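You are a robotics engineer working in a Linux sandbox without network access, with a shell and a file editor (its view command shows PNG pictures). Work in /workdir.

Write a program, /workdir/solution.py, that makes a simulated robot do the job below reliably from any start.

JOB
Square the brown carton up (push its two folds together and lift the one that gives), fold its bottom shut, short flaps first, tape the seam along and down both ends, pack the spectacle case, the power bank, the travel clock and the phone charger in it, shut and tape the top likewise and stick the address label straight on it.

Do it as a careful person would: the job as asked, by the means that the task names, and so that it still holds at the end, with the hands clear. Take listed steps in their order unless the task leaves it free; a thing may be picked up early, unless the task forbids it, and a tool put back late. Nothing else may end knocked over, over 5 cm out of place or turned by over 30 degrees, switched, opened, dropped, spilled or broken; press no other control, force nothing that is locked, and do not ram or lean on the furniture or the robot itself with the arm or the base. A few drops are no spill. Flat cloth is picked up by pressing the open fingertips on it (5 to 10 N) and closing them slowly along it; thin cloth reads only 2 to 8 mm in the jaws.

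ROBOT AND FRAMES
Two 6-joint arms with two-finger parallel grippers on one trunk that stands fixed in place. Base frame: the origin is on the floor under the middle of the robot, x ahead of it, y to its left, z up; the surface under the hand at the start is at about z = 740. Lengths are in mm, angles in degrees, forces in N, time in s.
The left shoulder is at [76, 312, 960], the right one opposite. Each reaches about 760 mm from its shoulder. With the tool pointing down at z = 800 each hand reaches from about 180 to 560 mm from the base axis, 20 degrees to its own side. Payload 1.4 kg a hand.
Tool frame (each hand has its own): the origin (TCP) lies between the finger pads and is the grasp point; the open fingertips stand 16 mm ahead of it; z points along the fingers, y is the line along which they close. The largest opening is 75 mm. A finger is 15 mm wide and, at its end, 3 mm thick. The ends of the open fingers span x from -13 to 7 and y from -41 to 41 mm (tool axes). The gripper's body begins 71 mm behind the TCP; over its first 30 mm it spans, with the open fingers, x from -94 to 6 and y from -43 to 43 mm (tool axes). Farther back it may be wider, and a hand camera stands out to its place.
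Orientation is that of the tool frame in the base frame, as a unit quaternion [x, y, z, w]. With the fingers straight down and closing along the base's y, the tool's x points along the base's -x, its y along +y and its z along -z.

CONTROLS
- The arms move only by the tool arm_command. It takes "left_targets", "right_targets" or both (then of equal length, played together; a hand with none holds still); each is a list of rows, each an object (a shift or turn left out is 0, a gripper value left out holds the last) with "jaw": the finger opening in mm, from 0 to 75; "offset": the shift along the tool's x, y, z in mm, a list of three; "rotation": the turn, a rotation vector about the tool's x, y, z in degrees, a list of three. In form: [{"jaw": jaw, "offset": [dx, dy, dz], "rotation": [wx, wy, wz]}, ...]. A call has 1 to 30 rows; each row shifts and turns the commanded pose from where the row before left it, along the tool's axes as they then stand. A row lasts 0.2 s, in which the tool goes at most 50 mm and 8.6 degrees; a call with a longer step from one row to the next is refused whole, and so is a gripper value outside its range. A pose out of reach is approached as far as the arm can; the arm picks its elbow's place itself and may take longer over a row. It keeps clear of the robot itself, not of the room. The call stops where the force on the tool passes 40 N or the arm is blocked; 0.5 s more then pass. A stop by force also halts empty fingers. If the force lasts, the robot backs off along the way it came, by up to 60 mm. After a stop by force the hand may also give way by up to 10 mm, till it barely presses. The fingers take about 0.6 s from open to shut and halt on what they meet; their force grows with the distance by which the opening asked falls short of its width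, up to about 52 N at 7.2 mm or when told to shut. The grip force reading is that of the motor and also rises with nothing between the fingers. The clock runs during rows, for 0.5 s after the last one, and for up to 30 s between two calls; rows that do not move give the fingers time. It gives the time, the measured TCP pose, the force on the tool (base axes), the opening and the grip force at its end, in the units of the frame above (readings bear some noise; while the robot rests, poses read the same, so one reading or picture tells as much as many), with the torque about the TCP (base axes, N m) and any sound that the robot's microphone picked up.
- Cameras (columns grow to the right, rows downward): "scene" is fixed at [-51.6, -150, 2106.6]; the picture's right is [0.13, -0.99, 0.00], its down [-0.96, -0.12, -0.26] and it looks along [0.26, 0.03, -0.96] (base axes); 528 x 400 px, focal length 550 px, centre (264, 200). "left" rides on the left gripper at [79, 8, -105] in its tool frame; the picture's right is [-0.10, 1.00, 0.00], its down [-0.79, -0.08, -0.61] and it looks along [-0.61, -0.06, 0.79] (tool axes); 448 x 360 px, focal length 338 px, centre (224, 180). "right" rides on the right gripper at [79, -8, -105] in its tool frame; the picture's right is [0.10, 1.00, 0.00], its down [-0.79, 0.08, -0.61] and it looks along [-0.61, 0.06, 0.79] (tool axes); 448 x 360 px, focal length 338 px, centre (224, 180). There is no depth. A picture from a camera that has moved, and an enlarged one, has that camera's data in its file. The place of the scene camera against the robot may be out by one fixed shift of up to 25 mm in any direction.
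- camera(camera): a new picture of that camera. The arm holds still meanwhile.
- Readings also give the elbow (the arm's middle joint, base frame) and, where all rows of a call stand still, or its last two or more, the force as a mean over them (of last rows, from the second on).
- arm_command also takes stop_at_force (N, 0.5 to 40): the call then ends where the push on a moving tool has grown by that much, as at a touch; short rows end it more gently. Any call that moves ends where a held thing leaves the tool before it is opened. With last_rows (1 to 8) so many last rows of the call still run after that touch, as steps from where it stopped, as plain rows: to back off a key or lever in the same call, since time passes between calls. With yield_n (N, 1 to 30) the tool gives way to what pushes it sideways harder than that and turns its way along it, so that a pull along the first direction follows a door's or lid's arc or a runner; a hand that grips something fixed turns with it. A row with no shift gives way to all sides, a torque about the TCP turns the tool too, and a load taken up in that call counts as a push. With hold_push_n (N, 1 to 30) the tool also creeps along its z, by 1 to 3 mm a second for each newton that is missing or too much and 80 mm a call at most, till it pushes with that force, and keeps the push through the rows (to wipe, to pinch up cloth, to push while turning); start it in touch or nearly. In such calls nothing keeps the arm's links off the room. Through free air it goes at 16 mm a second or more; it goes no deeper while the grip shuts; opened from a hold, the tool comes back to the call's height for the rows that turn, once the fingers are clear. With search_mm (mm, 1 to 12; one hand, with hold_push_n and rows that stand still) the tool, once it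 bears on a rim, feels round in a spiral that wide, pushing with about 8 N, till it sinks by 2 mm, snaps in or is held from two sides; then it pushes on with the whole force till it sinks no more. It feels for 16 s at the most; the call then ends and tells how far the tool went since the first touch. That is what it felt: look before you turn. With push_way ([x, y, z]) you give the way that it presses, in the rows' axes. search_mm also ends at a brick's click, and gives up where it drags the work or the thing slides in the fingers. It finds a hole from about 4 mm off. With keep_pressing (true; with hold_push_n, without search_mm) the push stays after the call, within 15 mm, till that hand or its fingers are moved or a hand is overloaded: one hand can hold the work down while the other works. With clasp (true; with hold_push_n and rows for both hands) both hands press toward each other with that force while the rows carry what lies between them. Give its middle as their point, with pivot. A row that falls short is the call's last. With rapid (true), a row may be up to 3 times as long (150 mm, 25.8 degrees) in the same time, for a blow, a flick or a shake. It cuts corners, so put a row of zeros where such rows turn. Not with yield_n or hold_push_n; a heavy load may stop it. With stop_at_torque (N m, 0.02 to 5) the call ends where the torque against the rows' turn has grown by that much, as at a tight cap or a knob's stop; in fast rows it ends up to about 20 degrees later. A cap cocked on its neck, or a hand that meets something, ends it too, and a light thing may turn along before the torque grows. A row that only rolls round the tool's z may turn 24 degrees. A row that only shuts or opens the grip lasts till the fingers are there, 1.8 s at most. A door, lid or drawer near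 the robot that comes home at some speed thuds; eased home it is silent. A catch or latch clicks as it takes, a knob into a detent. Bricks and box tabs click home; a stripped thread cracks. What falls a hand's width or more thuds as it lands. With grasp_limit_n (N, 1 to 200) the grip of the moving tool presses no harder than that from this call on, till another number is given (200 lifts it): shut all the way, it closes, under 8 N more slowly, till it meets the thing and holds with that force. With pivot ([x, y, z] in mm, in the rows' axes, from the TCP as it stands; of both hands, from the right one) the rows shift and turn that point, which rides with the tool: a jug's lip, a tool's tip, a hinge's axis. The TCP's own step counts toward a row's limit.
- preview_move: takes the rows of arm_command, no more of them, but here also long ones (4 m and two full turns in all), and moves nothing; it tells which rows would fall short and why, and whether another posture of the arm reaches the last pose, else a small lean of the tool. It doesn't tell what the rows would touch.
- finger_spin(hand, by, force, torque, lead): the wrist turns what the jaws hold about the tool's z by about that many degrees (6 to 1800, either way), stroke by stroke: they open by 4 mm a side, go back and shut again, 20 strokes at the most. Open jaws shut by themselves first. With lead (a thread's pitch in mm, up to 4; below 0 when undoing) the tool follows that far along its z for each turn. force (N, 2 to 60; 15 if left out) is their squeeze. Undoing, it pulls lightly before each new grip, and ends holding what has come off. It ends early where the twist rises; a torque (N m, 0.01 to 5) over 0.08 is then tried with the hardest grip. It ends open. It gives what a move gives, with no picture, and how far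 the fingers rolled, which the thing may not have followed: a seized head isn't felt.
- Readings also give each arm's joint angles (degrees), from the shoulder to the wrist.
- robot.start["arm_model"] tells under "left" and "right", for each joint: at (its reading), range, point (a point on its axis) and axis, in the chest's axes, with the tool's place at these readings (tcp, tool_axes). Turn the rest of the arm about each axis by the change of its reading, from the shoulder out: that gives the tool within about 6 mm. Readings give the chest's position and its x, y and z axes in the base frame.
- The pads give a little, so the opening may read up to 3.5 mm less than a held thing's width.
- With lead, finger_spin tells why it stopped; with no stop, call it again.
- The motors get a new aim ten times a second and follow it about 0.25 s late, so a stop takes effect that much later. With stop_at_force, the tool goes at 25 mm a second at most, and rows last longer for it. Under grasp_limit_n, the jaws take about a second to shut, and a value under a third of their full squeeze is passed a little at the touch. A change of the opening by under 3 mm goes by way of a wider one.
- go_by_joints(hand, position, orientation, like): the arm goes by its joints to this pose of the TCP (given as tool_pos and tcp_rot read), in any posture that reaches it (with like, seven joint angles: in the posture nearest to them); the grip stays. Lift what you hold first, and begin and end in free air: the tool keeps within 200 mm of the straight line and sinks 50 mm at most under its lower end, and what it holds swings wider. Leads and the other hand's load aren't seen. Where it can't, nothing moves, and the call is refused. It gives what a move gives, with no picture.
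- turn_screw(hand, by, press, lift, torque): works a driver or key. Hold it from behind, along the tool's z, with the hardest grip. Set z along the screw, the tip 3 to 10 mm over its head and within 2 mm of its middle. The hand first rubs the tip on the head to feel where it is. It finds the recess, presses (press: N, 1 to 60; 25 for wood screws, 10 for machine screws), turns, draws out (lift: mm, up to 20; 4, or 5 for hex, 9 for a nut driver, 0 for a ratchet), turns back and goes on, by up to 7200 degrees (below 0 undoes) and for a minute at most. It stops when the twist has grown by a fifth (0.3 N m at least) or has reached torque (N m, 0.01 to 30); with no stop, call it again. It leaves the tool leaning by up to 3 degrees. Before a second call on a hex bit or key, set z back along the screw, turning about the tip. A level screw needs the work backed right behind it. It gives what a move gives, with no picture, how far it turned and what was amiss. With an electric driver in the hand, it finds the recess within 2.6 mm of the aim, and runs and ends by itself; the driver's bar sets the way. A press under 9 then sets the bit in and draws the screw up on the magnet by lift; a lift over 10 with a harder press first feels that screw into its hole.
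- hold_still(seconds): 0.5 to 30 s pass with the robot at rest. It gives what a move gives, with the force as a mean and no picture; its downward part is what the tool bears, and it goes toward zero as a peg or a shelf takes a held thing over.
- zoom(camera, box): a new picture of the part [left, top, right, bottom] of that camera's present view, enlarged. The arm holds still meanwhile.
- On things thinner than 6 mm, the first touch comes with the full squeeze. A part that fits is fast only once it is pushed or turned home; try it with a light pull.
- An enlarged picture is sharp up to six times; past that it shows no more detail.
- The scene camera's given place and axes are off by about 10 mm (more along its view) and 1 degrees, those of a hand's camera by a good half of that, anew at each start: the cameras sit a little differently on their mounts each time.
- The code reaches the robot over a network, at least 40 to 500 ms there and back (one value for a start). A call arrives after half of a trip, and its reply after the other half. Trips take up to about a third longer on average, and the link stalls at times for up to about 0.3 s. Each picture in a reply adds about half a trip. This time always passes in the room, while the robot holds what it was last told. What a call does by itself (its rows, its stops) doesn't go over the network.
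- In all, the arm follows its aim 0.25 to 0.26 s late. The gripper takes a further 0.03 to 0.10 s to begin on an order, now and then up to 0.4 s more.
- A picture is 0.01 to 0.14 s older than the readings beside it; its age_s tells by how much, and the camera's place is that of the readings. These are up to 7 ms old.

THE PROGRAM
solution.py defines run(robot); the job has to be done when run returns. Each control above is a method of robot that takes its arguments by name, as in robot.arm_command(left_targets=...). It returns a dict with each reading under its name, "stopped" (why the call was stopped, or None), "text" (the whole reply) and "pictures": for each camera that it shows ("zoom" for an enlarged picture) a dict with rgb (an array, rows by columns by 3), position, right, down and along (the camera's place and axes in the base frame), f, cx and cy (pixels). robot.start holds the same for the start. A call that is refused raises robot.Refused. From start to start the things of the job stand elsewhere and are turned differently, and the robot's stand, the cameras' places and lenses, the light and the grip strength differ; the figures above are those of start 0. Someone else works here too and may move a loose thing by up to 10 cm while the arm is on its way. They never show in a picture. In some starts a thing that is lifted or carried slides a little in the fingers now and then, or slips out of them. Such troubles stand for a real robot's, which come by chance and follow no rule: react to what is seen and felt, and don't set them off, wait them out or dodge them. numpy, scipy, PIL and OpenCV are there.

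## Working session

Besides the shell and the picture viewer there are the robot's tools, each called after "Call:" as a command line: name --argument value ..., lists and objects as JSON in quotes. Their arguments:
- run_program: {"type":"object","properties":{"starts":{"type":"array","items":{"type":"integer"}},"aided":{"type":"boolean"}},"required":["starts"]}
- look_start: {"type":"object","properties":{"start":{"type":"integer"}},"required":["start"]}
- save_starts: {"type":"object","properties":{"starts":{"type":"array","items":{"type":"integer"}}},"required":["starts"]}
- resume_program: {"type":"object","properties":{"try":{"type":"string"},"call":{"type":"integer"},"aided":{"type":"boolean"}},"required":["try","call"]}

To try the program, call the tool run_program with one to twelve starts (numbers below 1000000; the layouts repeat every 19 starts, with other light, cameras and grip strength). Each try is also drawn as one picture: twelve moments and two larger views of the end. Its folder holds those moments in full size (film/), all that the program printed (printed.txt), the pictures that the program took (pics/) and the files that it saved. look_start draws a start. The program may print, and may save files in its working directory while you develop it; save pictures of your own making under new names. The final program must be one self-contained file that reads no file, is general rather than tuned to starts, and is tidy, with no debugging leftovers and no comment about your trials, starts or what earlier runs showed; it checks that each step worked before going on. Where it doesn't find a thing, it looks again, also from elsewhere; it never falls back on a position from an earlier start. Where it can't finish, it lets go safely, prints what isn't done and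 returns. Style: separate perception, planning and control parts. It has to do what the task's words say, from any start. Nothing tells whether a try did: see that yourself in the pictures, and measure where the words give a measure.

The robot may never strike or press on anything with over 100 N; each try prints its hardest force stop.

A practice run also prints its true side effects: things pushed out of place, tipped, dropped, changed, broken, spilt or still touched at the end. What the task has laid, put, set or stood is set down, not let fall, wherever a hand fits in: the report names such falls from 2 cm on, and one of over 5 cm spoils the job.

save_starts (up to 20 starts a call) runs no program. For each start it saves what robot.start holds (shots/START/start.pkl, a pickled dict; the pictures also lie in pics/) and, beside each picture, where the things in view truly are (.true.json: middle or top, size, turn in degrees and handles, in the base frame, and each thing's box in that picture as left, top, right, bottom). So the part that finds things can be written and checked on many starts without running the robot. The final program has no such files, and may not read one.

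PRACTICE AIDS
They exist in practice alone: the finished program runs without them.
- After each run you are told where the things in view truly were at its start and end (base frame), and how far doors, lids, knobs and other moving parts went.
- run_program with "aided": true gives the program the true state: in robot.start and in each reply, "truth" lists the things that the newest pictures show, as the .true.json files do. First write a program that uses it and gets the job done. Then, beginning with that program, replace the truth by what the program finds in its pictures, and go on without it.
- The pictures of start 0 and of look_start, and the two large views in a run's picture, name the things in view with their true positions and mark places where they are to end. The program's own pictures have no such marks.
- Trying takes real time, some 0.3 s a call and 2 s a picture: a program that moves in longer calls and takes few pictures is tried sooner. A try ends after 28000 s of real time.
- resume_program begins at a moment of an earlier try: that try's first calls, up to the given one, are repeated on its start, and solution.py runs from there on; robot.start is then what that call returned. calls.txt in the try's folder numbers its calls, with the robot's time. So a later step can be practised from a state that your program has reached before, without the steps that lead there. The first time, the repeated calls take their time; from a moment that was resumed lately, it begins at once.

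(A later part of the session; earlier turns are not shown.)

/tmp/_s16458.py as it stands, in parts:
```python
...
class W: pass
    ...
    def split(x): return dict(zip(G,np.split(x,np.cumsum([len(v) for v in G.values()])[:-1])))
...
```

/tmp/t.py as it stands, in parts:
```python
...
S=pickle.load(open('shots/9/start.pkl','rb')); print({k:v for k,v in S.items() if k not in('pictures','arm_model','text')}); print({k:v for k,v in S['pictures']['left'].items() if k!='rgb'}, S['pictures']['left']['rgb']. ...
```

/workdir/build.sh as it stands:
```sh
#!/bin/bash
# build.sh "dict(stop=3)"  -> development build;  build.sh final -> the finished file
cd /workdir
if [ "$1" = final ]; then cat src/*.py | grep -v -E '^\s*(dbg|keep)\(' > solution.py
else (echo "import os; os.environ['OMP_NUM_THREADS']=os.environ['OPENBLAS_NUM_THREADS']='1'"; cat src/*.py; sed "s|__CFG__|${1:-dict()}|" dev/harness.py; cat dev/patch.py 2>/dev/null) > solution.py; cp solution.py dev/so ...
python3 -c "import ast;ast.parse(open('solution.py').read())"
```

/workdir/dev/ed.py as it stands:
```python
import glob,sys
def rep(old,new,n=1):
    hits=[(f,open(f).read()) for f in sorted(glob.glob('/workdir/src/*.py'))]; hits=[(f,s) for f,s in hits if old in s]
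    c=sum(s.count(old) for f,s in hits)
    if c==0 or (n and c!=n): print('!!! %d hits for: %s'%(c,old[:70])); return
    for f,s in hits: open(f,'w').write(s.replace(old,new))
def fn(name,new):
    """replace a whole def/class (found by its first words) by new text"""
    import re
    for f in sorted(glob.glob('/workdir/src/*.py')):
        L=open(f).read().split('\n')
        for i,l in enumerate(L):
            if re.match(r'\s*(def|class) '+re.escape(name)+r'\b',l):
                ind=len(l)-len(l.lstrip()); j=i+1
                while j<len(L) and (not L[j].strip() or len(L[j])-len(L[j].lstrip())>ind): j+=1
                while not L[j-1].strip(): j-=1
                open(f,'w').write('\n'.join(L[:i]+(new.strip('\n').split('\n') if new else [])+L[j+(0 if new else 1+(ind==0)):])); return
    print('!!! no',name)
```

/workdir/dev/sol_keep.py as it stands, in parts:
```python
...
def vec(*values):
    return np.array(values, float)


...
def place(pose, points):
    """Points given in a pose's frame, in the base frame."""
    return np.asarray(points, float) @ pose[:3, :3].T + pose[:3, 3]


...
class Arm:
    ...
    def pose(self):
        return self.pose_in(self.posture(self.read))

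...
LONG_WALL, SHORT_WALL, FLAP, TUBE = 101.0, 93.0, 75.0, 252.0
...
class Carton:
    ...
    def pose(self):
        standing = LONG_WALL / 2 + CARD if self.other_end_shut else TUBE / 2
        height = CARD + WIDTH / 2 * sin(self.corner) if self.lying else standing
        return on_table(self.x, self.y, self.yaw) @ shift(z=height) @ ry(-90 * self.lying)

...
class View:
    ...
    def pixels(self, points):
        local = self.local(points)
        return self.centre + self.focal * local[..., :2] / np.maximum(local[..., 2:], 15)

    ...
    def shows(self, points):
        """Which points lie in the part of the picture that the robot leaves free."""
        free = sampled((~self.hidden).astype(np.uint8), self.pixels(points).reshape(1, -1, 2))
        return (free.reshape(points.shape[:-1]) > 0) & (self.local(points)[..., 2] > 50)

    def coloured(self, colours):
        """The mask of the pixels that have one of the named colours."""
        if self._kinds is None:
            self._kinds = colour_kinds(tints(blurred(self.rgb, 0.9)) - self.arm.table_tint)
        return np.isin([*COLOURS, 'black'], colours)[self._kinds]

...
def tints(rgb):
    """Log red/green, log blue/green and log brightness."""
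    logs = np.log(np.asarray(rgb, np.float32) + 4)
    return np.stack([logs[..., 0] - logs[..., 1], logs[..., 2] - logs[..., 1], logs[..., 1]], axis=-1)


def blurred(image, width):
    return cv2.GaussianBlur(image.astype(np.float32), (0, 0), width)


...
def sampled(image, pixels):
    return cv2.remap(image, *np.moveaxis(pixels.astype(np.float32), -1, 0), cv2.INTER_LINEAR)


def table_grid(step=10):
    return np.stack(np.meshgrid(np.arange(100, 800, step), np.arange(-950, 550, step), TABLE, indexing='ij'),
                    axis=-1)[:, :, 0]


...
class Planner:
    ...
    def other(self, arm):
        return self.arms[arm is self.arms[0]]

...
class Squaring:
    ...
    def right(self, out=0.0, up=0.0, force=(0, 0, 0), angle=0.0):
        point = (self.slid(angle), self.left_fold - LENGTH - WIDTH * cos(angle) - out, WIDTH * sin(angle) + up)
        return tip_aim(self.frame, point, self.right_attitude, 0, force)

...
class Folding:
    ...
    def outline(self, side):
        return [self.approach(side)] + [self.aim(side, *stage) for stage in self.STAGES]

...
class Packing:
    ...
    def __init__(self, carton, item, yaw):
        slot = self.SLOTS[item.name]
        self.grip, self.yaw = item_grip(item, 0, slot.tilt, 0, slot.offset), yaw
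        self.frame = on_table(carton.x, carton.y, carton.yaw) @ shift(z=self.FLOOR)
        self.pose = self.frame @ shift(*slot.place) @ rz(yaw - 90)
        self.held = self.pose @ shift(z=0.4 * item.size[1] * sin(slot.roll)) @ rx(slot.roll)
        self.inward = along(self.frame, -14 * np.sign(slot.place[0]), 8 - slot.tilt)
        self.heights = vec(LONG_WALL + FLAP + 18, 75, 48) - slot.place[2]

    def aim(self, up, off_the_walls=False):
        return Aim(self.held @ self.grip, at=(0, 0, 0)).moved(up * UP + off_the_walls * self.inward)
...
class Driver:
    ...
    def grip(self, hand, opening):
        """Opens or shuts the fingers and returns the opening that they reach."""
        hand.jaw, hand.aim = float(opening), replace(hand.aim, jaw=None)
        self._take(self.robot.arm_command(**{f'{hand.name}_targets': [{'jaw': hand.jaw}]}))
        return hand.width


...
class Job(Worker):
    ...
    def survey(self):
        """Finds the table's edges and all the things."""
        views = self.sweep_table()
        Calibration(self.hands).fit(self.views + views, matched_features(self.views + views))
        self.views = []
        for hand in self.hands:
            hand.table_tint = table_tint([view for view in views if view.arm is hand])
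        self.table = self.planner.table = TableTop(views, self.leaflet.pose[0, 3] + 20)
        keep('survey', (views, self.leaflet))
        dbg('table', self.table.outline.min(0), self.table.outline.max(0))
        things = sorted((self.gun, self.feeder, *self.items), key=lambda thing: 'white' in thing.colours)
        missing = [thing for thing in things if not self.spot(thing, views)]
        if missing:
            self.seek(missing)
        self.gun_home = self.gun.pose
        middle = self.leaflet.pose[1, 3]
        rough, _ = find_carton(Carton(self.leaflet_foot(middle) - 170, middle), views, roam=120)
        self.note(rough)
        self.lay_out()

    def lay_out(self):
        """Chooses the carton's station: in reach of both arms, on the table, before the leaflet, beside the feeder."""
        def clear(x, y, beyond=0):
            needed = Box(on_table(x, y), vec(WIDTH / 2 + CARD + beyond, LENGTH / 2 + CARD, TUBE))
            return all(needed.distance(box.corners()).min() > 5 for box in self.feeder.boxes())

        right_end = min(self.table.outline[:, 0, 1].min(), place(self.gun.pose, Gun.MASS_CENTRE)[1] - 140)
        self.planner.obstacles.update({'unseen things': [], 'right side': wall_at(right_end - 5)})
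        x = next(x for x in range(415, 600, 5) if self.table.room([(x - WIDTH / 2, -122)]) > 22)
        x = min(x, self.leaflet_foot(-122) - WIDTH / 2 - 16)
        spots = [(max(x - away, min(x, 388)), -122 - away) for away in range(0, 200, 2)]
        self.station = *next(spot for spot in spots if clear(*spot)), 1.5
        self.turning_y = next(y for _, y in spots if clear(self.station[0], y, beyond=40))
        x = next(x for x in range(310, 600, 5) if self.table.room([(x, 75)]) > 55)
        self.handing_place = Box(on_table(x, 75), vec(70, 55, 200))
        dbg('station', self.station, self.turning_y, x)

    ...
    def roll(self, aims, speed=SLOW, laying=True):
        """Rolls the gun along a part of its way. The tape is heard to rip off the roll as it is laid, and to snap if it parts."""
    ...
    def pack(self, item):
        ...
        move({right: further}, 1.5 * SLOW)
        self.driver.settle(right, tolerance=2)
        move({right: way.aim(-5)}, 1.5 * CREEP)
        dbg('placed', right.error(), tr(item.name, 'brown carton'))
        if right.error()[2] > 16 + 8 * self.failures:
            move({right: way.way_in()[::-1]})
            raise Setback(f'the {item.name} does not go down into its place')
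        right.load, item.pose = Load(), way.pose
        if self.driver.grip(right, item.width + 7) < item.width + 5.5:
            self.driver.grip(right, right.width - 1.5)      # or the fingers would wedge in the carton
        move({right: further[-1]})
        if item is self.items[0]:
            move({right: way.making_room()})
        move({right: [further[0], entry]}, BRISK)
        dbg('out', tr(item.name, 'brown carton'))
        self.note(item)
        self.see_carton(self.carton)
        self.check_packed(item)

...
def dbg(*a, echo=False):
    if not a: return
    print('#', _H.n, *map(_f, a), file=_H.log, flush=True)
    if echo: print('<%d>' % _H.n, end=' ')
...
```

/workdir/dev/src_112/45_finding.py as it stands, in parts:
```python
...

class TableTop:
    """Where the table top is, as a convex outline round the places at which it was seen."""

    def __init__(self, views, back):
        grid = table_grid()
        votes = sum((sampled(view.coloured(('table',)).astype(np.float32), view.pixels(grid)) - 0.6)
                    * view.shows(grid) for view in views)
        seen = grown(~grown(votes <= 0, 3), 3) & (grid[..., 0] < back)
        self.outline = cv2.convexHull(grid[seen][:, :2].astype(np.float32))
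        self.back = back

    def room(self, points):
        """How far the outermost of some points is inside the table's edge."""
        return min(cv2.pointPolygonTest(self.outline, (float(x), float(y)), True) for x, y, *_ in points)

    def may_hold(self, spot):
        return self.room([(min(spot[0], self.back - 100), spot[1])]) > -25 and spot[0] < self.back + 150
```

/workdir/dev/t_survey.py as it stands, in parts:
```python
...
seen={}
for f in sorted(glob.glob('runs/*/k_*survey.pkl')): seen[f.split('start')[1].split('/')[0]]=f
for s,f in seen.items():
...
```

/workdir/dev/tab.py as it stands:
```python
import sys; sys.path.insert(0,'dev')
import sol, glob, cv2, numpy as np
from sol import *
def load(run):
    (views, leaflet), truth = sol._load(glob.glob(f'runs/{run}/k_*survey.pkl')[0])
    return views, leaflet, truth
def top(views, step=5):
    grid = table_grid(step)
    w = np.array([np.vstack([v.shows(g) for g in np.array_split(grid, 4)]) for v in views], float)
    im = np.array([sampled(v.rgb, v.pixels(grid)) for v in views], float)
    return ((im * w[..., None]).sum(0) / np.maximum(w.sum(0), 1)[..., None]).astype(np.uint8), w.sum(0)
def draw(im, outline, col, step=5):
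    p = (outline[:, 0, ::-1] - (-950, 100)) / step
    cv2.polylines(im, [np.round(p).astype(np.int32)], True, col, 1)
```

View /workdir/v/b.png

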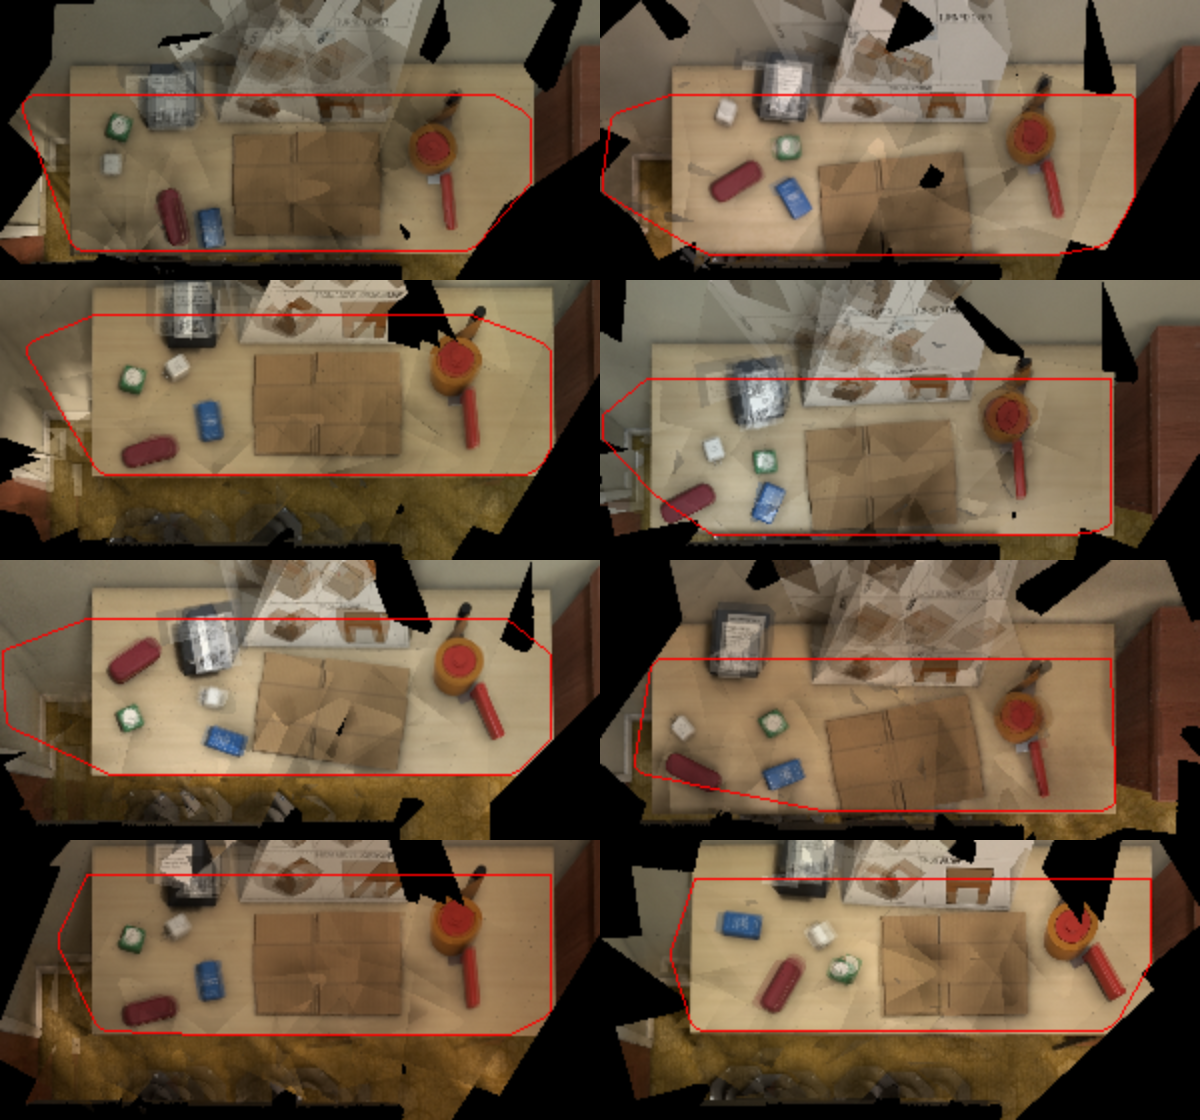

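```bash
cd /workdir && cat > /tmp/t1.py <<'EOF'
import sys,time; sys.path.insert(0,'dev')
from tab import *
def edges(views, back):
    grid = table_grid()
    grid = grid[grid[:, 0, 0] < back]
    looks = [(tints(sampled(blurred(v.rgb, 1.5), v.pixels(grid))), sampled(v.coloured(('table',)).astype(np.float32), v.pixels(grid)), v.shows(grid)) for v in views]
    def edge(axis, outward, where):
        sharp = count = 0
        for tint, table, shown in looks:
            def at(a, k): return np.roll(a, -outward * k, axis)
            both = at(shown, -1) & at(shown, 1) & where
            step = np.minimum(norm((at(tint, -1) - at(tint, 1)) * (2, 2, 1), axis=-1) / 0.25, 1)
            sharp = sharp + (both * step * (0.5 + 0.5 * at(table, -1))).sum(axis=1 - axis)
            count = count + both.sum(axis=1 - axis)
        score = sharp / (count + 15)
        score = np.convolve(score, (0.25, 0.5, 0.25), 'same')
        pos = np.moveaxis(grid[..., axis], axis, 0)[:, 0]
        k = score.argmax(); other = np.where(np.abs(pos - pos[k]) > 25, score, 0)
        return pos[k], score[k], pos[other.argmax()], other.max()
    n = edge(0, -1, (grid[..., 0] > 100) & (grid[..., 0] < back - 150))
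    on = grid[..., 0] > n[0]
    return n, edge(1, 1, on & (grid[..., 1] > 0) & (grid[..., 1] < 540)), edge(1, -1, on & (grid[..., 1] < -450)& (grid[..., 1] > -950))
runs = sorted((p.split('/')[1] for p in glob.glob('runs/*/k_*survey.pkl')), key=lambda r: int(r.split('start')[1]) % 19)
last=None
for run in runs:
    try: views, leaflet, _ = load(run); e = edges(views, leaflet.pose[0, 3] + 20)
    except Exception as ex: continue
    L=int(run.split('start')[1]) % 19
    if L!=last: print('\nL%d'%L, end='')
    last=L
    print(' |', *['%d' % x[0] + ('(%s %.2f/%d:%.2f)' % (run,*x[1:]) if x[3] > 0.75 * x[1] else '') for x in e], end='')
EOF
python3 /tmp/t1.py
```

```text
L0 | 160(090_start0 0.60/400:0.50) 370(090_start0 0.67/40:0.52) -570 | 160 370 -790(107_start38 0.60/-570:0.48) | 170 370(095_start0 0.66/40:0.52) -570(095_start0 0.47/-470:0.40) | 160 370 -790(108_start57 0.51/-570:0.48) | 170 370 -790 | 160 370 -790(110_start114 0.58/-570:0.48) | 160(093_start0 0.60/400:0.46) 370(093_start0 0.68/40:0.52) -570 | 170 370(097_start0 0.65/40:0.53) -570(097_start0 0.47/-470:0.39)
L1 | 270 270 -890 | 260 270 -890 | 260 270 -520(099_start1 0.43/-660:0.42) | 260 270 -520(097_start1 0.44/-890:0.43)
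L2 | 160 50(105_start2 0.54/360:0.53) -790(105_start2 0.61/-570:0.54) | 170 370(100_start2 0.67/50:0.53) -570(100_start2 0.52/-600:0.41) | 160 370 -560(112_start135 0.50/-780:0.49) | 170 370(099_start2 0.66/50:0.53) -570(099_start2 0.51/-600:0.42) | 160 370 -780 | 160 370 -780(108_start59 0.55/-560:0.51)
L3 | 310 320 -830 | 310 320 -840 | 310 320 -830(099_start3 0.48/-690:0.42) | 310 320 -830 | 310 320 -830(100_start3 0.49/-690:0.42) | 310 320 -830(101_start3 0.54/-690:0.42) | 320 320 -840(110_start136 0.55/-530:0.45) | 310 320 -840(105_start3 0.49/-690:0.41) | 310 320 -830
L4 | 210 320 -530(100_start4 0.43/-580:0.37) | 210 320 -840(107_start42 0.52/-520:0.46) | 210 320 -840(110_start118 0.60/-520:0.50) | 210 320 -530(093_start4 0.44/-840:0.42) | 210 320 -530(095_start4 0.42/-570:0.37) | 210 320 -520(099_start4 0.42/-570:0.37)
L5 | 260 320 -830 | 260 320 -500(100_start5 0.38/-620:0.37)
L6 | 260 370 -790 | 260 370 -790(100_start6 0.68/-560:0.52)
L7 | 170 320 -470(100_start7 0.47/-840:0.45) | 160 320 -610(107_start45 0.50/-470:0.48) | 170 320 -840 | 160 320 -840
L8 | 160 380 -560(101_start8 0.50/-590:0.41) | 170 380 -560(105_start8 0.49/-590:0.42) | 160 380 -790(112_start141 0.58/-560:0.51) | 160 370 -790
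L9 | 160 370 -790 | 170 370 -790 | 170 370 -560(101_start9 0.49/-590:0.40) | 160 370 -790(108_start66 0.62/-560:0.51)
L10 | 160 270 -890(108_start67 0.56/-640:0.50) | 160 270 -640(105_start10 0.50/-490:0.45) | 160 270 -880(112_start143 0.65/-620:0.52) | 160 270 -490(101_start10 0.48/-620:0.46)
L11 | 170 370 -790(112_start144 0.61/-560:0.47) | 170 360(101_start11 0.56/150:0.47) -550 | 170 370 -790(107_start49 0.62/-560:0.53)
L12 | 310 320 -850(106_start31 0.64/-470:0.48) | 310 320 -840(107_start50 0.60/-470:0.49) | 310 320 -830(093_start12 0.51/-530:0.41) | 300 320 -840 | 310 320 -830(090_start12 0.51/-540:0.43) | 310 320 -840 | 310 320 -610(095_start12 0.45/-580:0.40) | 310 320 -840(112_start145 0.54/-610:0.46)
L13 | 260 320 -840 | 260 320 -830 | 260 330 -840 | 260 320 -840 | 260 320 -480(101_start13 0.50/-590:0.38)
L14 | 160 230(101_start14 0.54/100:0.51) -530(101_start14 0.49/-490:0.42) | 160 420 -740
L15 | 170 270 -520(101_start15 0.46/-680:0.40) | 170 270 -670(106_start15 0.47/-510:0.43) | 170 270 -510(105_start15 0.39/-630:0.36) | 170 270 -890 | 170 270 -890
L16 | 170 320 -840 | 170 320 -840(106_start16 0.57/-610:0.51) | 170 320 -470(095_start16 0.52/-620:0.47) | 160 320 -470(105_start16 0.52/-640:0.44) | 170 320 -630(090_start16 0.46/-470:0.41) | 170 320 -840
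L17 | 260 320 -830(106_start17 0.57/-470:0.44) | 260 320 -840 | 260 320 -480(105_start17 0.48/-640:0.37) | 260 320 -830 | 260 320 -840
L18 | 170 410 -740(110_start113 0.59/-540:0.51) | 160 410 -740 | 170 410(105_start18 0.54/150:0.43) -740(105_start18 0.62/-550:0.48) | 170 420 -740
```

```bash
cd /workdir && cat > /tmp/t1.py <<'EOF'
import sys,time; sys.path.insert(0,'dev')
from tab import *
def edges(views, back):
    grid = table_grid()
    def edge(axis, outward, where):
        across = 10 * outward * np.eye(3)[axis]
        sharp = count = 0
        for view in views:
            image = blurred(view.rgb, 1.5)
            inner, outer = (tints(sampled(image, view.pixels(grid + by))) for by in (-across, across))
            shown = view.shows(grid - across) & view.shows(grid + across) & where & (grid[..., 0] < back)
            sharp = sharp + shown * np.minimum(norm((inner - outer) * (8, 8, 4), axis=-1), 1)
            count = count + shown
        sharp, count, pos = (np.moveaxis(a, axis, 0) for a in (sharp, count, grid[..., axis]))
        score = np.array([np.percentile(s[n > 0] / n[n > 0], (10, 25, 50)).mean() if (n > 0).sum() > 15 else 0 for s, n in zip(sharp, count)])
        score = np.convolve(score, (0.25, 0.5, 0.25), 'same'); pos = pos[:, 0]
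        k = score.argmax(); other = np.where(np.abs(pos - pos[k]) > 25, score, 0)
        return pos[k], score[k], pos[other.argmax()], other.max()
    n = edge(0, -1, (grid[..., 0] < back - 150))
    on = grid[..., 0] > n[0]
    return n, edge(1, 1, on & (grid[..., 1] > 0)), edge(1, -1, on & (grid[..., 1] < -450))
runs = sorted((p.split('/')[1] for p in glob.glob('runs/*/k_*survey.pkl')), key=lambda r: int(r.split('start')[1]) % 19)
last=None
for run in runs:
    try: views, leaflet, _ = load(run); e = edges(views, leaflet.pose[0, 3] + 20)
    except Exception as ex: continue
    L=int(run.split('start')[1]) % 19
    if L!=last: print('\nL%d'%L, end='')
    last=L
    print(' |', *['%d' % x[0] + ('(%s %.2f/%d:%.2f)' % (run,*x[1:]) if x[3] > 0.7 * x[1] else '') for x in e[:3 if run > '107' else 2]], end='')
EOF
time python3 /tmp/t1.py
```

```text
L0 | 160 370 | 160 370 -790 | 150 370 | 160 370 | 150 370 | 160 370 -790(108_start57 0.81/-570:0.62) | 160 370 -900(112_start133 1.00/-790:0.87) | 160 370 -790 | 150 370 | 160 370 | 160 370 | 160 370
L1 | 260(107_start39 0.82/160:0.73) 270 -890(107_start39 0.89/-690:0.67) | 260(110_start115 0.91/160:0.78) 270(110_start115 1.00/300:0.71) -890 | 260(099_start1 0.96/160:0.77) 270 | 260(097_start1 0.96/160:0.74) 270
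L2 | 160 360 | 160 370 | 160 380 -790(112_start135 0.80/-580:0.73) | 160 370 | 160 380 -890(110_start116 1.00/-790:0.84) | 160 370 -870(108_start59 0.86/-790:0.82)
L3 | 310(112_start155 0.82/150:0.74) 320 -840(112_start155 0.87/-940:0.87) | 310(108_start60 0.89/280:0.71) 320 -940(108_start60 0.98/-840:0.93) | 310 320 | 310(110_start117 0.85/280:0.70) 320 -940(110_start117 0.96/-840:0.83) | 310 320 | 310(101_start3 0.90/160:0.66) 320 | 310(110_start136 0.95/280:0.79) 320 -940(110_start136 0.96/-840:0.94) | 310 320 | 310(106_start22 0.89/280:0.68) 320
L4 | 210(100_start4 0.72/150:0.72) 320 | 210(107_start42 0.78/150:0.74) 320 -840 | 210(110_start118 0.81/150:0.58) 320 -840(110_start118 1.00/-920:0.97) | 210(093_start4 0.90/140:0.79) 320 | 150(095_start4 0.72/210:0.72) 320 | 210(099_start4 0.73/150:0.73) 320
L5 | 260(056_start5 0.90/140:0.79) 320 | 250 320 -940(107_start43 0.99/-830:0.87) | 260(100_start5 0.80/150:0.62) 320
L6 | 260(107_start44 0.94/150:0.68) 450(107_start44 0.92/370:0.90) -890(107_start44 0.91/-790:0.82) | 260(100_start6 0.96/150:0.77) 370
L7 | 160 320 | 160 320 -640(107_start45 0.90/-830:0.76) | 160 320 -940(112_start140 1.00/-840:0.99) | 160 320 -930(108_start64 1.00/-840:0.93)
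L8 | 160 380 | 160 380 | 160 380 -790(112_start141 1.00/-870:0.90) | 160 370 -900(108_start65 0.98/-790:0.97)
L9 | 160 370 -900(112_start142 0.98/-790:0.85) | 160(052_start9 0.96/130:0.79) 380 | 160(051_start9 0.99/130:0.88) 370 | 160 370(107_start47 0.91/420:0.74) -790(107_start47 0.97/-580:0.96) | 160(057_start9 0.85/130:0.67) 380 | 160 370 | 150 380 | 160(056_start9 0.95/130:0.71) 380 | 160 370 -880(108_start66 1.00/-790:0.98)
L10 | 150 270 -890 | 160 270 | 160 280 -880 | 160 270
L11 | 160 380 -790 | 160 370 | 160 370 -880(107_start49 1.00/-790:1.00)
L12 | 140(056_start12 0.99/300:0.95) 330 | 300(106_start31 0.90/270:0.71) 320 | 300(107_start50 0.90/150:0.65) 320 -840(107_start50 1.00/-930:0.94) | 310(093_start12 0.95/280:0.79) 330 | 300 320 -940(108_start69 0.91/-840:0.88) | 310(090_start12 0.99/210:0.83) 320 | 300 320 -840(110_start126 0.94/-940:0.93) | 310(095_start12 0.98/150:0.86) 320(095_start12 1.00/400:0.77) | 300 320 -840(112_start145 1.00/-920:0.84)
L13 | 260(110_start127 0.95/160:0.69) 320 -840(110_start127 0.99/-940:0.94) | 260(110_start108 0.82/160:0.75) 330(110_start108 0.91/180:0.65) -940(110_start108 0.89/-840:0.87) | 260(107_start51 0.83/150:0.67) 330 -840(107_start51 0.93/-940:0.75) | 260(108_start70 0.90/150:0.66) 320 -940(108_start70 0.82/-850:0.81) | 260(101_start13 0.91/150:0.68) 320(101_start13 0.86/370:0.63)
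L14 | 160 100(101_start14 0.54/130:0.49) | 160 420 -740(108_start71 1.00/-840:0.99)
L15 | 160 270 | 160 270 | 160 270 | 160 270 -890(110_start129 0.94/-700:0.79) | 160 270 -890(108_start72 1.00/-690:0.77)
L16 | 160 320 | 160 320 | 160 320 | 160 320(105_start16 0.88/350:0.69) | 150(090_start16 0.94/180:0.69) 320 | 160 320 -840(107_start35 0.97/-640:0.79)
L17 | 250(106_start17 0.91/220:0.66) 320 | 250 320 -840(112_start131 1.00/-940:1.00) | 250(105_start17 0.91/210:0.73) 320 | 250 320 -930(107_start36 1.00/-840:0.85) | 250(110_start112 0.79/210:0.55) 320 -940(110_start112 0.91/-840:0.88)
L18 | 160 420 -750(110_start113 0.83/-550:0.82) | 160 420 -840(108_start75 0.96/-740:0.95) | 160 420 | 160 420
real	0m11.197s
user	0m10.575s
sys	0m0.604s
```

```bash
cd /workdir && cat > /tmp/t1.py <<'EOF'
import sys,time; sys.path.insert(0,'dev')
from tab import *
TL={0:372,1:270,2:372,3:320,4:320,5:320,6:370,7:320,8:375,9:372,10:272,11:372,12:322,13:323,14:420,15:270,16:320,17:320,18:418}
TN={0:160,1:262,2:162,3:310,4:210,5:258,6:260,7:162,8:162,9:162,10:160,11:165,12:307,13:260,14:160,15:165,16:163,17:255,18:163}
def edges(views, back, floor, pcs, gain):
    grid = table_grid()
    def edge(axis, outward, where):
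        across = 10 * outward * np.eye(3)[axis]
        sharp = count = 0
        for view in views:
            image = view.rgb
            inner, outer = (tints(sampled(image, view.pixels(grid + by))) for by in (-across, across))
            shown = view.shows(grid - across) & view.shows(grid + across) & where & (grid[..., 0] < back)
            tab = sampled(view.coloured(('table',)), view.pixels(grid - across)) if 0 else sampled(view.coloured(('table',)).astype(np.float32), view.pixels(grid - across))
            sharp = sharp + shown * np.minimum(gain * norm((inner - outer) * (2, 2, 1), axis=-1), 1) * (floor + (1 - floor) * tab)
            count = count + shown
        sharp, count, pos = (np.moveaxis(a, axis, 0) for a in (sharp, count, grid[..., axis]))
        score = np.array([np.percentile(s[n > 0] / n[n > 0], pcs).mean() if (n > 0).sum() > 15 else 0 for s, n in zip(sharp, count)])
        score = np.convolve(score, (0.25, 0.5, 0.25), 'same'); pos = pos[:, 0]
        return pos, score
    return edge, grid
runs = sorted((p.split('/')[1] for p in glob.glob('runs/*/k_*survey.pkl')))
data=[]
for run in runs:
    try: views, leaflet, _ = load(run); views[0].coloured(('table',)); data.append((run, views, leaflet.pose[0,3]+20))
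    except Exception as ex: continue
for floor,pcs,gain in [(0.3,(25,50),4),(0.3,(25,50,75),4),(0.5,(25,50),4),(0.15,(25,50,75),4),(0.3,(25,50,75),6),(0.3,(25,50),3),(0.3,(15,35,60),4)]:
    res=[[],[],[]]
    for run, views, back in data:
        L=int(run.split('start')[1]) % 19
        edge, grid = edges(views, back, floor, pcs, gain); on = grid[...,0] > TN[L]
        for k,(t,(pos,score)) in enumerate([(TN[L],edge(0,-1,grid[...,0]<back-150)),(TL[L],edge(1,1,on&(grid[...,1]>0))),(TL[L]-1158,edge(1,-1,on&(grid[...,1]<-450)))]):
            if k==2 and run<'106_start2': continue
            res[k].append((round(score[abs(pos-t)>25].max()/score[abs(pos-t)<=25].max(),2),run))
    print(floor,pcs,gain,*[' '.join('%.2f:%s'%(a,b.replace('_start','/')) for a,b in sorted(r)[::-1][:4])+' |' for r in res])
EOF
time python3 /tmp/t1.py
```

```text
0.3 (25, 50) 4 0.67:107/51 0.65:099/4 0.64:100/4 0.63:095/4 | 7.03:101/14 0.57:107/50 0.56:100/2 0.55:099/2 | 0.60:110/129 0.60:108/69 0.60:107/50 0.57:107/47 |
0.3 (25, 50, 75) 4 0.70:099/4 0.68:100/4 0.68:095/4 0.57:090/0 | 6.83:101/14 0.68:101/13 0.67:107/50 0.67:105/2 | 0.72:110/116 0.71:107/47 0.68:107/50 0.66:107/35 |
0.5 (25, 50) 4 0.83:099/4 0.82:107/51 0.80:100/4 0.80:095/4 | 5.45:101/14 0.61:107/50 0.59:107/44 0.59:101/13 | 0.73:108/69 0.71:108/70 0.70:107/43 0.69:110/129 |
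0.15 (25, 50, 75) 4 0.57:099/4 0.57:090/0 0.55:100/4 0.55:097/0 | 8.20:101/14 0.67:107/50 0.64:101/13 0.63:105/2 | 0.74:107/47 0.67:112/143 0.67:110/116 0.67:107/35 |
0.3 (25, 50, 75) 6 0.70:100/4 0.70:099/4 0.70:095/4 0.69:090/0 | 6.37:101/14 0.84:107/50 0.77:101/13 0.73:108/65 | 0.88:107/47 0.83:107/35 0.81:107/50 0.80:112/143 |
0.3 (25, 50) 3 0.66:107/51 0.63:099/4 0.61:095/4 0.60:100/4 | 6.40:101/14 0.48:099/2 0.47:105/2 0.47:100/2 | 0.55:108/69 0.51:110/129 0.47:107/50 0.46:108/70 |
0.3 (15, 35, 60) 4 0.64:100/4 0.64:099/4 0.64:095/4 0.56:093/4 | 7.11:101/14 0.57:099/2 0.56:105/2 0.56:100/2 | 0.62:112/145 0.60:108/69 0.59:107/50 0.56:107/47 |
real	0m59.811s
user	0m53.964s
sys	0m5.814s
```

```bash
cd /workdir && python3 - <<'EOF'
import sys; sys.path.insert(0,'dev')
from ed import *
s=open('src/45_finding.py').read()
a=s.index('class TableTop:'); b=s.index('    def may_hold')
new='''class TableTop:
    """Where the table top is, by its near, left and right edges."""

    def __init__(self, views, back):
        grid = table_grid()
        x, y = grid[:, 0, 0], grid[0, :, 1]
        self.near, self.back = self._edge(views, grid[x < back - 150], vec(-1, 0, 0))[0], back
        lines = grid[(x > self.near) & (x < back)].swapaxes(0, 1)
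        self.left = self._edge(views, lines[y > 0], vec(0, 1, 0))[1]
        self.right = self._edge(views, lines[y < -450], vec(0, -1, 0))[1]

    @staticmethod
    def _edge(views, lines, outward):
        """A point of that one of some lines along which the table's colour ends sharply. If it does so along none,
        a point of the outermost one that is seen to be on the table."""
        sharp = wooden = count = 0
        for view in views:
            inner, outer = (view.pixels(lines + by * outward) for by in (-10, 10))
            shown = view.shows(lines - 10 * outward) & view.shows(lines + 10 * outward)
            step = norm((tints(sampled(view.rgb, inner)) - tints(sampled(view.rgb, outer))) * (6, 6, 3), axis=-1)
            wood = sampled(view.coloured(('table',)).astype(np.float32), inner)
            sharp = sharp + shown * np.minimum(step, 1) * (0.25 + 0.75 * wood)
            wooden, count = wooden + shown * wood, count + shown

        def along_lines(sums, percentiles):
            return np.array([np.percentile(own[seen > 0] / seen[seen > 0], percentiles).mean()
                             if np.count_nonzero(seen) > 12 else 0 for own, seen in zip(sums, count)])

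        sharpness = np.convolve(along_lines(sharp, (25, 50)), (0.25, 0.5, 0.25), 'same')
        if sharpness.max() < 0.27:
            return max(lines[along_lines(wooden, 50) > 0.5, 0], key=lambda point: point @ outward)
        return lines[sharpness.argmax(), 0]

    def room(self, points):
        """How far the outermost of some points is inside the table's edges."""
        return min(min(x - self.near, self.back - x, self.left - y, y - self.right) for x, y, *_ in points)

'''
open('src/45_finding.py','w').write(s[:a]+new+s[b:])
rep("dbg('table', self.table.outline.min(0), self.table.outline.max(0))","dbg('table', self.table.near, self.table.left, self.table.right)")
rep("min(self.table.outline[:, 0, 1].min(), place","min(self.table.right, place")
rep("        if sharpness.max() < 0.27:","        dbg('edge', '%.2f' % sharpness.max(), '%.2f' % np.where(abs(np.arange(len(lines)) - sharpness.argmax()) > 2, sharpness, 0).max())\n        if sharpness.max() < 0.27:")
EOF
./build.sh "dict()"; cat > /tmp/t2.py <<'EOF'
import sys,time; sys.path.insert(0,'dev')
from tab import *
log=[]
sol.dbg=lambda *a: log.append((float(a[1]),float(a[2])))
runs = sorted((p.split('/')[1] for p in glob.glob('runs/*/k_*survey.pkl')), key=lambda r: int(r.split('start')[1]) % 19)
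last=None; S=[]
for run in runs:
    try: views, leaflet, _ = load(run); t = TableTop(views, leaflet.pose[0, 3] + 20)
    except AttributeError as ex: continue
    S.append((run,log[-3:]))
    L=int(run.split('start')[1]) % 19
    if L!=last: print('\nL%d'%L, end='')
    last=L
    if run>'100': print(' |', t.near, t.left, t.right, end='')
print()
for k in range(3):
    print([(s[k][0],r) for r,s in sorted(S,key=lambda s:s[1][k][0]) if r>'106' or k<2][:6]); print([(s[k][1],r) for r,s in sorted(S,key=lambda s:-s[1][k][1])][:4])
EOF
python3 /tmp/t2.py | sed 's/\.0\b//g'
```

```text
L0 | 160 370 -790Traceback (most recent call last):
  File "/tmp/t2.py", line 8, in <module>
    try: views, leaflet, _ = load(run); t = TableTop(views, leaflet.pose[0, 3] + 20)
                                            ~~~~~~~~^^^^^^^^^^^^^^^^^^^^^^^^^^^^^^^^
  File "/workdir/dev/sol.py", line 1023, in __init__
    self.near, self.back = self._edge(views, grid[x < back - 150], vec(-1, 0, 0))[0], back
                           ~~~~~~~~~~^^^^^^^^^^^^^^^^^^^^^^^^^^^^^^^^^^^^^^^^^^^^
  File "/workdir/dev/sol.py", line 1037, in _edge
    wood = sampled(view.coloured(('table',)).astype(np.float32), inner)
                   ~~~~~~~~~~~~~^^^^^^^^^^^^
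  File "/workdir/dev/sol.py", line 630, in coloured
    return np.isin([*COLOURS, 'black'], colours)[self._kinds]
           ~~~~~~~~~~~~~~~~~~~~~~~~~~~~~~~~~~~~~^^^^^^^^^^^^^
IndexError: index 11 is out of bounds for axis 0 with size 11
```

```bash
cd /workdir && sed -i 's/    return views, leaflet, truth/    for v in views: v._kinds = None\n    return views, leaflet, truth/' dev/tab.py; python3 /tmp/t2.py | sed 's/\.0\b//g'
```

```text
L0 | 160 370 -790 | 160 370 -790 | 160 370 -790 | 160 370 -790
L1 | 270 270 -890 | 260 270 -890
L2 | 160 370 -790 | 170 370 -720 | 160 370 -790 | 160 380 -780 | 160 370 -790
L3 | 310 320 -830 | 320 320 -840 | 310 320 -830 | 310 320 -830 | 310 320 -830 | 320 320 -840 | 310 320 -840 | 310 320 -830
L4 | 210 320 -730 | 210 320 -830 | 200 320 -840
L5 | 260 320 -830 | 260 320 -760
L6 | 260 370 -790 | 260 360 -790
L7 | 170 320 -840 | 170 320 -840 | 170 320 -840 | 160 320 -840
L8 | 160 380 -750 | 170 380 -720 | 160 380 -790 | 160 370 -790
L9 | 160 370 -790 | 170 370 -790 | 170 370 -750 | 160 370 -790
L10 | 160 270 -890 | 160 270 -630 | 160 280 -880 | 160 270 -490
L11 | 160 370 -790 | 160 370 -630 | 160 370 -790
L12 | 310 320 -840 | 310 320 -840 | 310 320 -840 | 310 320 -840 | 310 320 -840
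L13 | 260 320 -840 | 260 330 -830 | 260 330 -840 | 260 320 -840 | 270 320 -490
L14 | 160 230 -530 | 160 420 -740
L15 | 170 270 -520 | 170 270 -860 | 170 270 -630 | 170 270 -890 | 170 270 -890
L16 | 170 320 -840 | 160 320 -750 | 170 320 -840
L17 | 260 320 -830 | 260 320 -840 | 250 320 -490 | 260 320 -830 | 260 320 -840
L18 | 160 420 -740 | 160 410 -740 | 160 420 -740 | 170 420 -740
[(0.36, '052_start0'), (0.38, '107_start51'), (0.4, '100_start4'), (0.4, '095_start4'), (0.4, '099_start4'), (0.42, '057_start0')]
[(0.38, '056_start12'), (0.3, '051_start9'), (0.27, '052_start9'), (0.25, '105_start2')]
[(0.41, '101_start14'), (0.68, '057_start9'), (0.73, '108_start75'), (0.78, '101_start9'), (0.78, '101_start11'), (0.78, '105_start18')]
[(0.38, '100_start2'), (0.38, '099_start2'), (0.38, '107_start50'), (0.37, '105_start2')]
[(0.27, '106_start15'), (0.64, '110_start129'), (0.65, '107_start43'), (0.65, '108_start70'), (0.67, '108_start69'), (0.68, '112_start133')]
[(0.38, '107_start50'), (0.35, '108_start69'), (0.35, '112_start145'), (0.34, '097_start1')]
```

```bash
cd /workdir && python3 - <<'EOF'
import sys; sys.path.insert(0,'dev')
from ed import *
rep("if sharpness.max() < 0.27:","if sharpness.max() < 0.5:")
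EOF
./build.sh "dict()"; python3 /tmp/t2.py | sed 's/\.0\b//g' | head -20; python3 - <<'EOF'
import sys; sys.path.insert(0,'dev')
from tab import *
ims=[]
for run in ('101_start14','108_start71','110_start113','107_start51'):
    views, leaflet, _ = load(run)
    im, n = top(views)
    ims.append(cv2.resize(im[::-1,::-1,::-1],None,fx=2,fy=2))
cv2.imwrite('v/b.png', np.vstack([np.hstack(ims[i:i+2]) for i in range(0,4,2)]))
EOF
```

```text
L0 | 160 370 -790 | 160 370 -790 | 160 370 -790 | 160 370 -790
L1 | 270 270 -890 | 260 270 -890
L2 | 160 370 -790 | 170 370 -720 | 160 370 -790 | 160 380 -780 | 160 370 -790
L3 | 310 320 -830 | 320 320 -840 | 310 320 -830 | 310 320 -830 | 310 320 -830 | 320 320 -840 | 310 320 -840 | 310 320 -830
L4 | 210 320 -730 | 210 320 -830 | 200 320 -840
L5 | 260 320 -830 | 260 320 -760
L6 | 260 370 -790 | 260 360 -790
L7 | 170 320 -840 | 170 320 -840 | 170 320 -840 | 160 320 -840
L8 | 160 380 -750 | 170 380 -720 | 160 380 -790 | 160 370 -790
L9 | 160 370 -790 | 170 370 -790 | 170 370 -750 | 160 370 -790
L10 | 160 270 -890 | 160 270 -800 | 160 280 -880 | 160 270 -640
L11 | 160 370 -790 | 160 370 -630 | 160 370 -790
L12 | 310 320 -840 | 310 320 -840 | 310 320 -840 | 310 320 -840 | 310 320 -840
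L13 | 260 320 -840 | 260 330 -830 | 280 330 -840 | 260 320 -840 | 270 320 -730
L14 | 160 400 -650 | 160 420 -740
L15 | 170 270 -750 | 170 270 -860 | 170 270 -630 | 170 270 -890 | 170 270 -890
L16 | 170 320 -840 | 160 320 -750 | 170 320 -840
L17 | 260 320 -830 | 260 320 -840 | 250 320 -740 | 260 320 -830 | 260 320 -840
L18 | 160 420 -740 | 160 410 -740 | 160 420 -740 | 170 420 -740
```

View /workdir/v/b.png

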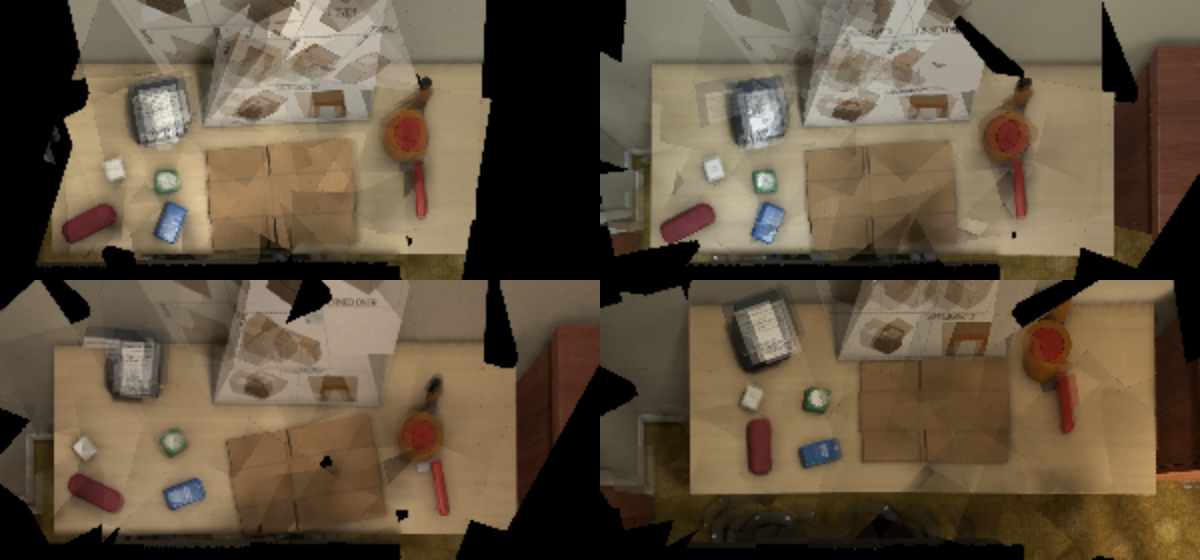

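```bash
cd /workdir && python3 - <<'EOF'
import sys; sys.path.insert(0,'dev')
from ed import *
rep("""            return max(lines[along_lines(wooden, 50) > 0.5, 0], key=lambda point: point @ outward)
""","""            on_top = (along_lines(wooden, 50) > 0.5) | (sharpness > 0.33)
            return max(lines[on_top, 0], key=lambda point: point @ outward)
""")
rep("""        if self.driver.grip(right, item.width + 7) < item.width + 5.5:
            self.driver.grip(right, right.width - 1.5)      # or the fingers would wedge in the carton
""","""        self.driver.grip(right, item.width + 7)
        if way.heels_low:       # so that they don't wedge between the spectacle case and the wall
            self.driver.grip(right, right.width - 3.3)
""")
rep("""        self.heights = vec(LONG_WALL + FLAP + 18, 75, 48) - slot.place[2]
""","""        self.heights = vec(LONG_WALL + FLAP + 18, 75, 48) - slot.place[2]
        self.heels_low = slot.tilt > 0      # whether the fingers' broad bases come down among the items
""")
EOF
./build.sh "dict()"; python3 /tmp/t2.py | sed 's/\.0\b//g' | grep "^L13\|^L14\|^L4"; dev/f 112 143 499 690 150 | head -70
```

```text
L4 | 210 320 -730 | 210 320 -830 | 200 320 -840
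L13 | 260 320 -840 | 260 330 -830 | 260 330 -840 | 260 320 -840 | 270 320 -730
L14 | 160 400 -650 | 160 420 -740
# 504 carton 0.82 258,-249/1.8 c93.3 f[0 0 0 0] err [3.6 0.9 1.9] | bbf:90 c178,-257,792 y93 t90 fbf:90?
# 508 carton 0.85 257,-250/1.5 c92.7 f[0 0 0 0] err [2.8 1.8 1.9] | bbf:90 c178,-257,792 y93 t90 fbf:90
# 508 packing travel clock {yaw=2.0} 4.1 
# 509 shift plan travel clock [69.2 71.9 23.1 23.1]
# 512 spot travel clock 0.0 none
# 515 spot travel clock 0.0 none
# 518 spot travel clock 0.0 none
# 521 spot travel clock 0.0 none
# 524 spot travel clock 0.0 none
# 552 spot travel clock 0.9 299,-318/-5 err -1.6,7.6/-1.1
# 552 shift plan travel clock [716. 717.7 117. 115.8]
# 552 SETBACK the left arm cannot take the pose that is needed [from: ] [to: l0s11:carton=-16] | <lambda>:2812 pack:2685 pick_up:2155 plan:2681
# 557 carton 0.76 262,-244/-1.0 c95.0 f[0 0 0 0] err [7.9 7.9 1.9] | bbf:90 c178,-257,792 y93 t90 fbf:90
# 557 SETBACK the right camera has no place to look from | recover:2191 see_carton:1999 look:1937 look_posture:1223
# 562 carton 0.85 258,-248/2.4 c93.0 f[0 0 0 0] err [4.1 1.4 1.9] | bbf:90 c178,-257,792 y93 t90 fbf:90
# 567 carton 0.81 259,-247/1.4 c93.5 f[0 0 0 0] err [5. 3.2 1.9] | bbf:90 c178,-257,792 y93 t90 fbf:90
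# 568 DONE 13 clock 1206.9 real 1480.2 cpu 246.2
# 568 STEP 14 packing the phone charger
# 568 packing phone charger {yaw=1.4} 1.1 
# 569 shift plan phone charger [2.8 2.8]
# 572 spot phone charger 1.1 433,166/8 err -6.6,2.1/-0.1
# 574 grasp [-0.5 -1.3 -0.8]
# 575 spot phone charger 1.0 434,166/8 err -6.1,2.2/0.0
# 580 set down [-1.4 -3.7 6.7] 42.3
# 587 spot phone charger 0.3 427,-4/-54 err 95.8,-57.6/-7.9
# 590 spot phone charger 0.0 none
# 593 spot phone charger 0.0 none
# 596 spot phone charger 0.0 none
# 599 spot phone charger 0.0 none
# 627 spot phone charger 0.8 329,57/-48 err -2.4,2.7/-1.5
# 631 spot phone charger 0.5 426,-9/10 err 94.5,-63.2/56.1
# 634 spot phone charger 0.0 none
# 637 spot phone charger 0.0 none
# 640 spot phone charger 0.0 none
# 643 spot phone charger 0.1 451,-19/12 err 119.6,-72.8/58.3
# 671 spot phone charger 0.8 328,58/-46 err -2.8,4.5/-0.2
# 679 grasp [1. 0.5 -1.3]
# 689 placed [-3.2 -0.7 12.6] c178,-257,792 y93 t90 harger 241,-262,795 y-177 t1
```

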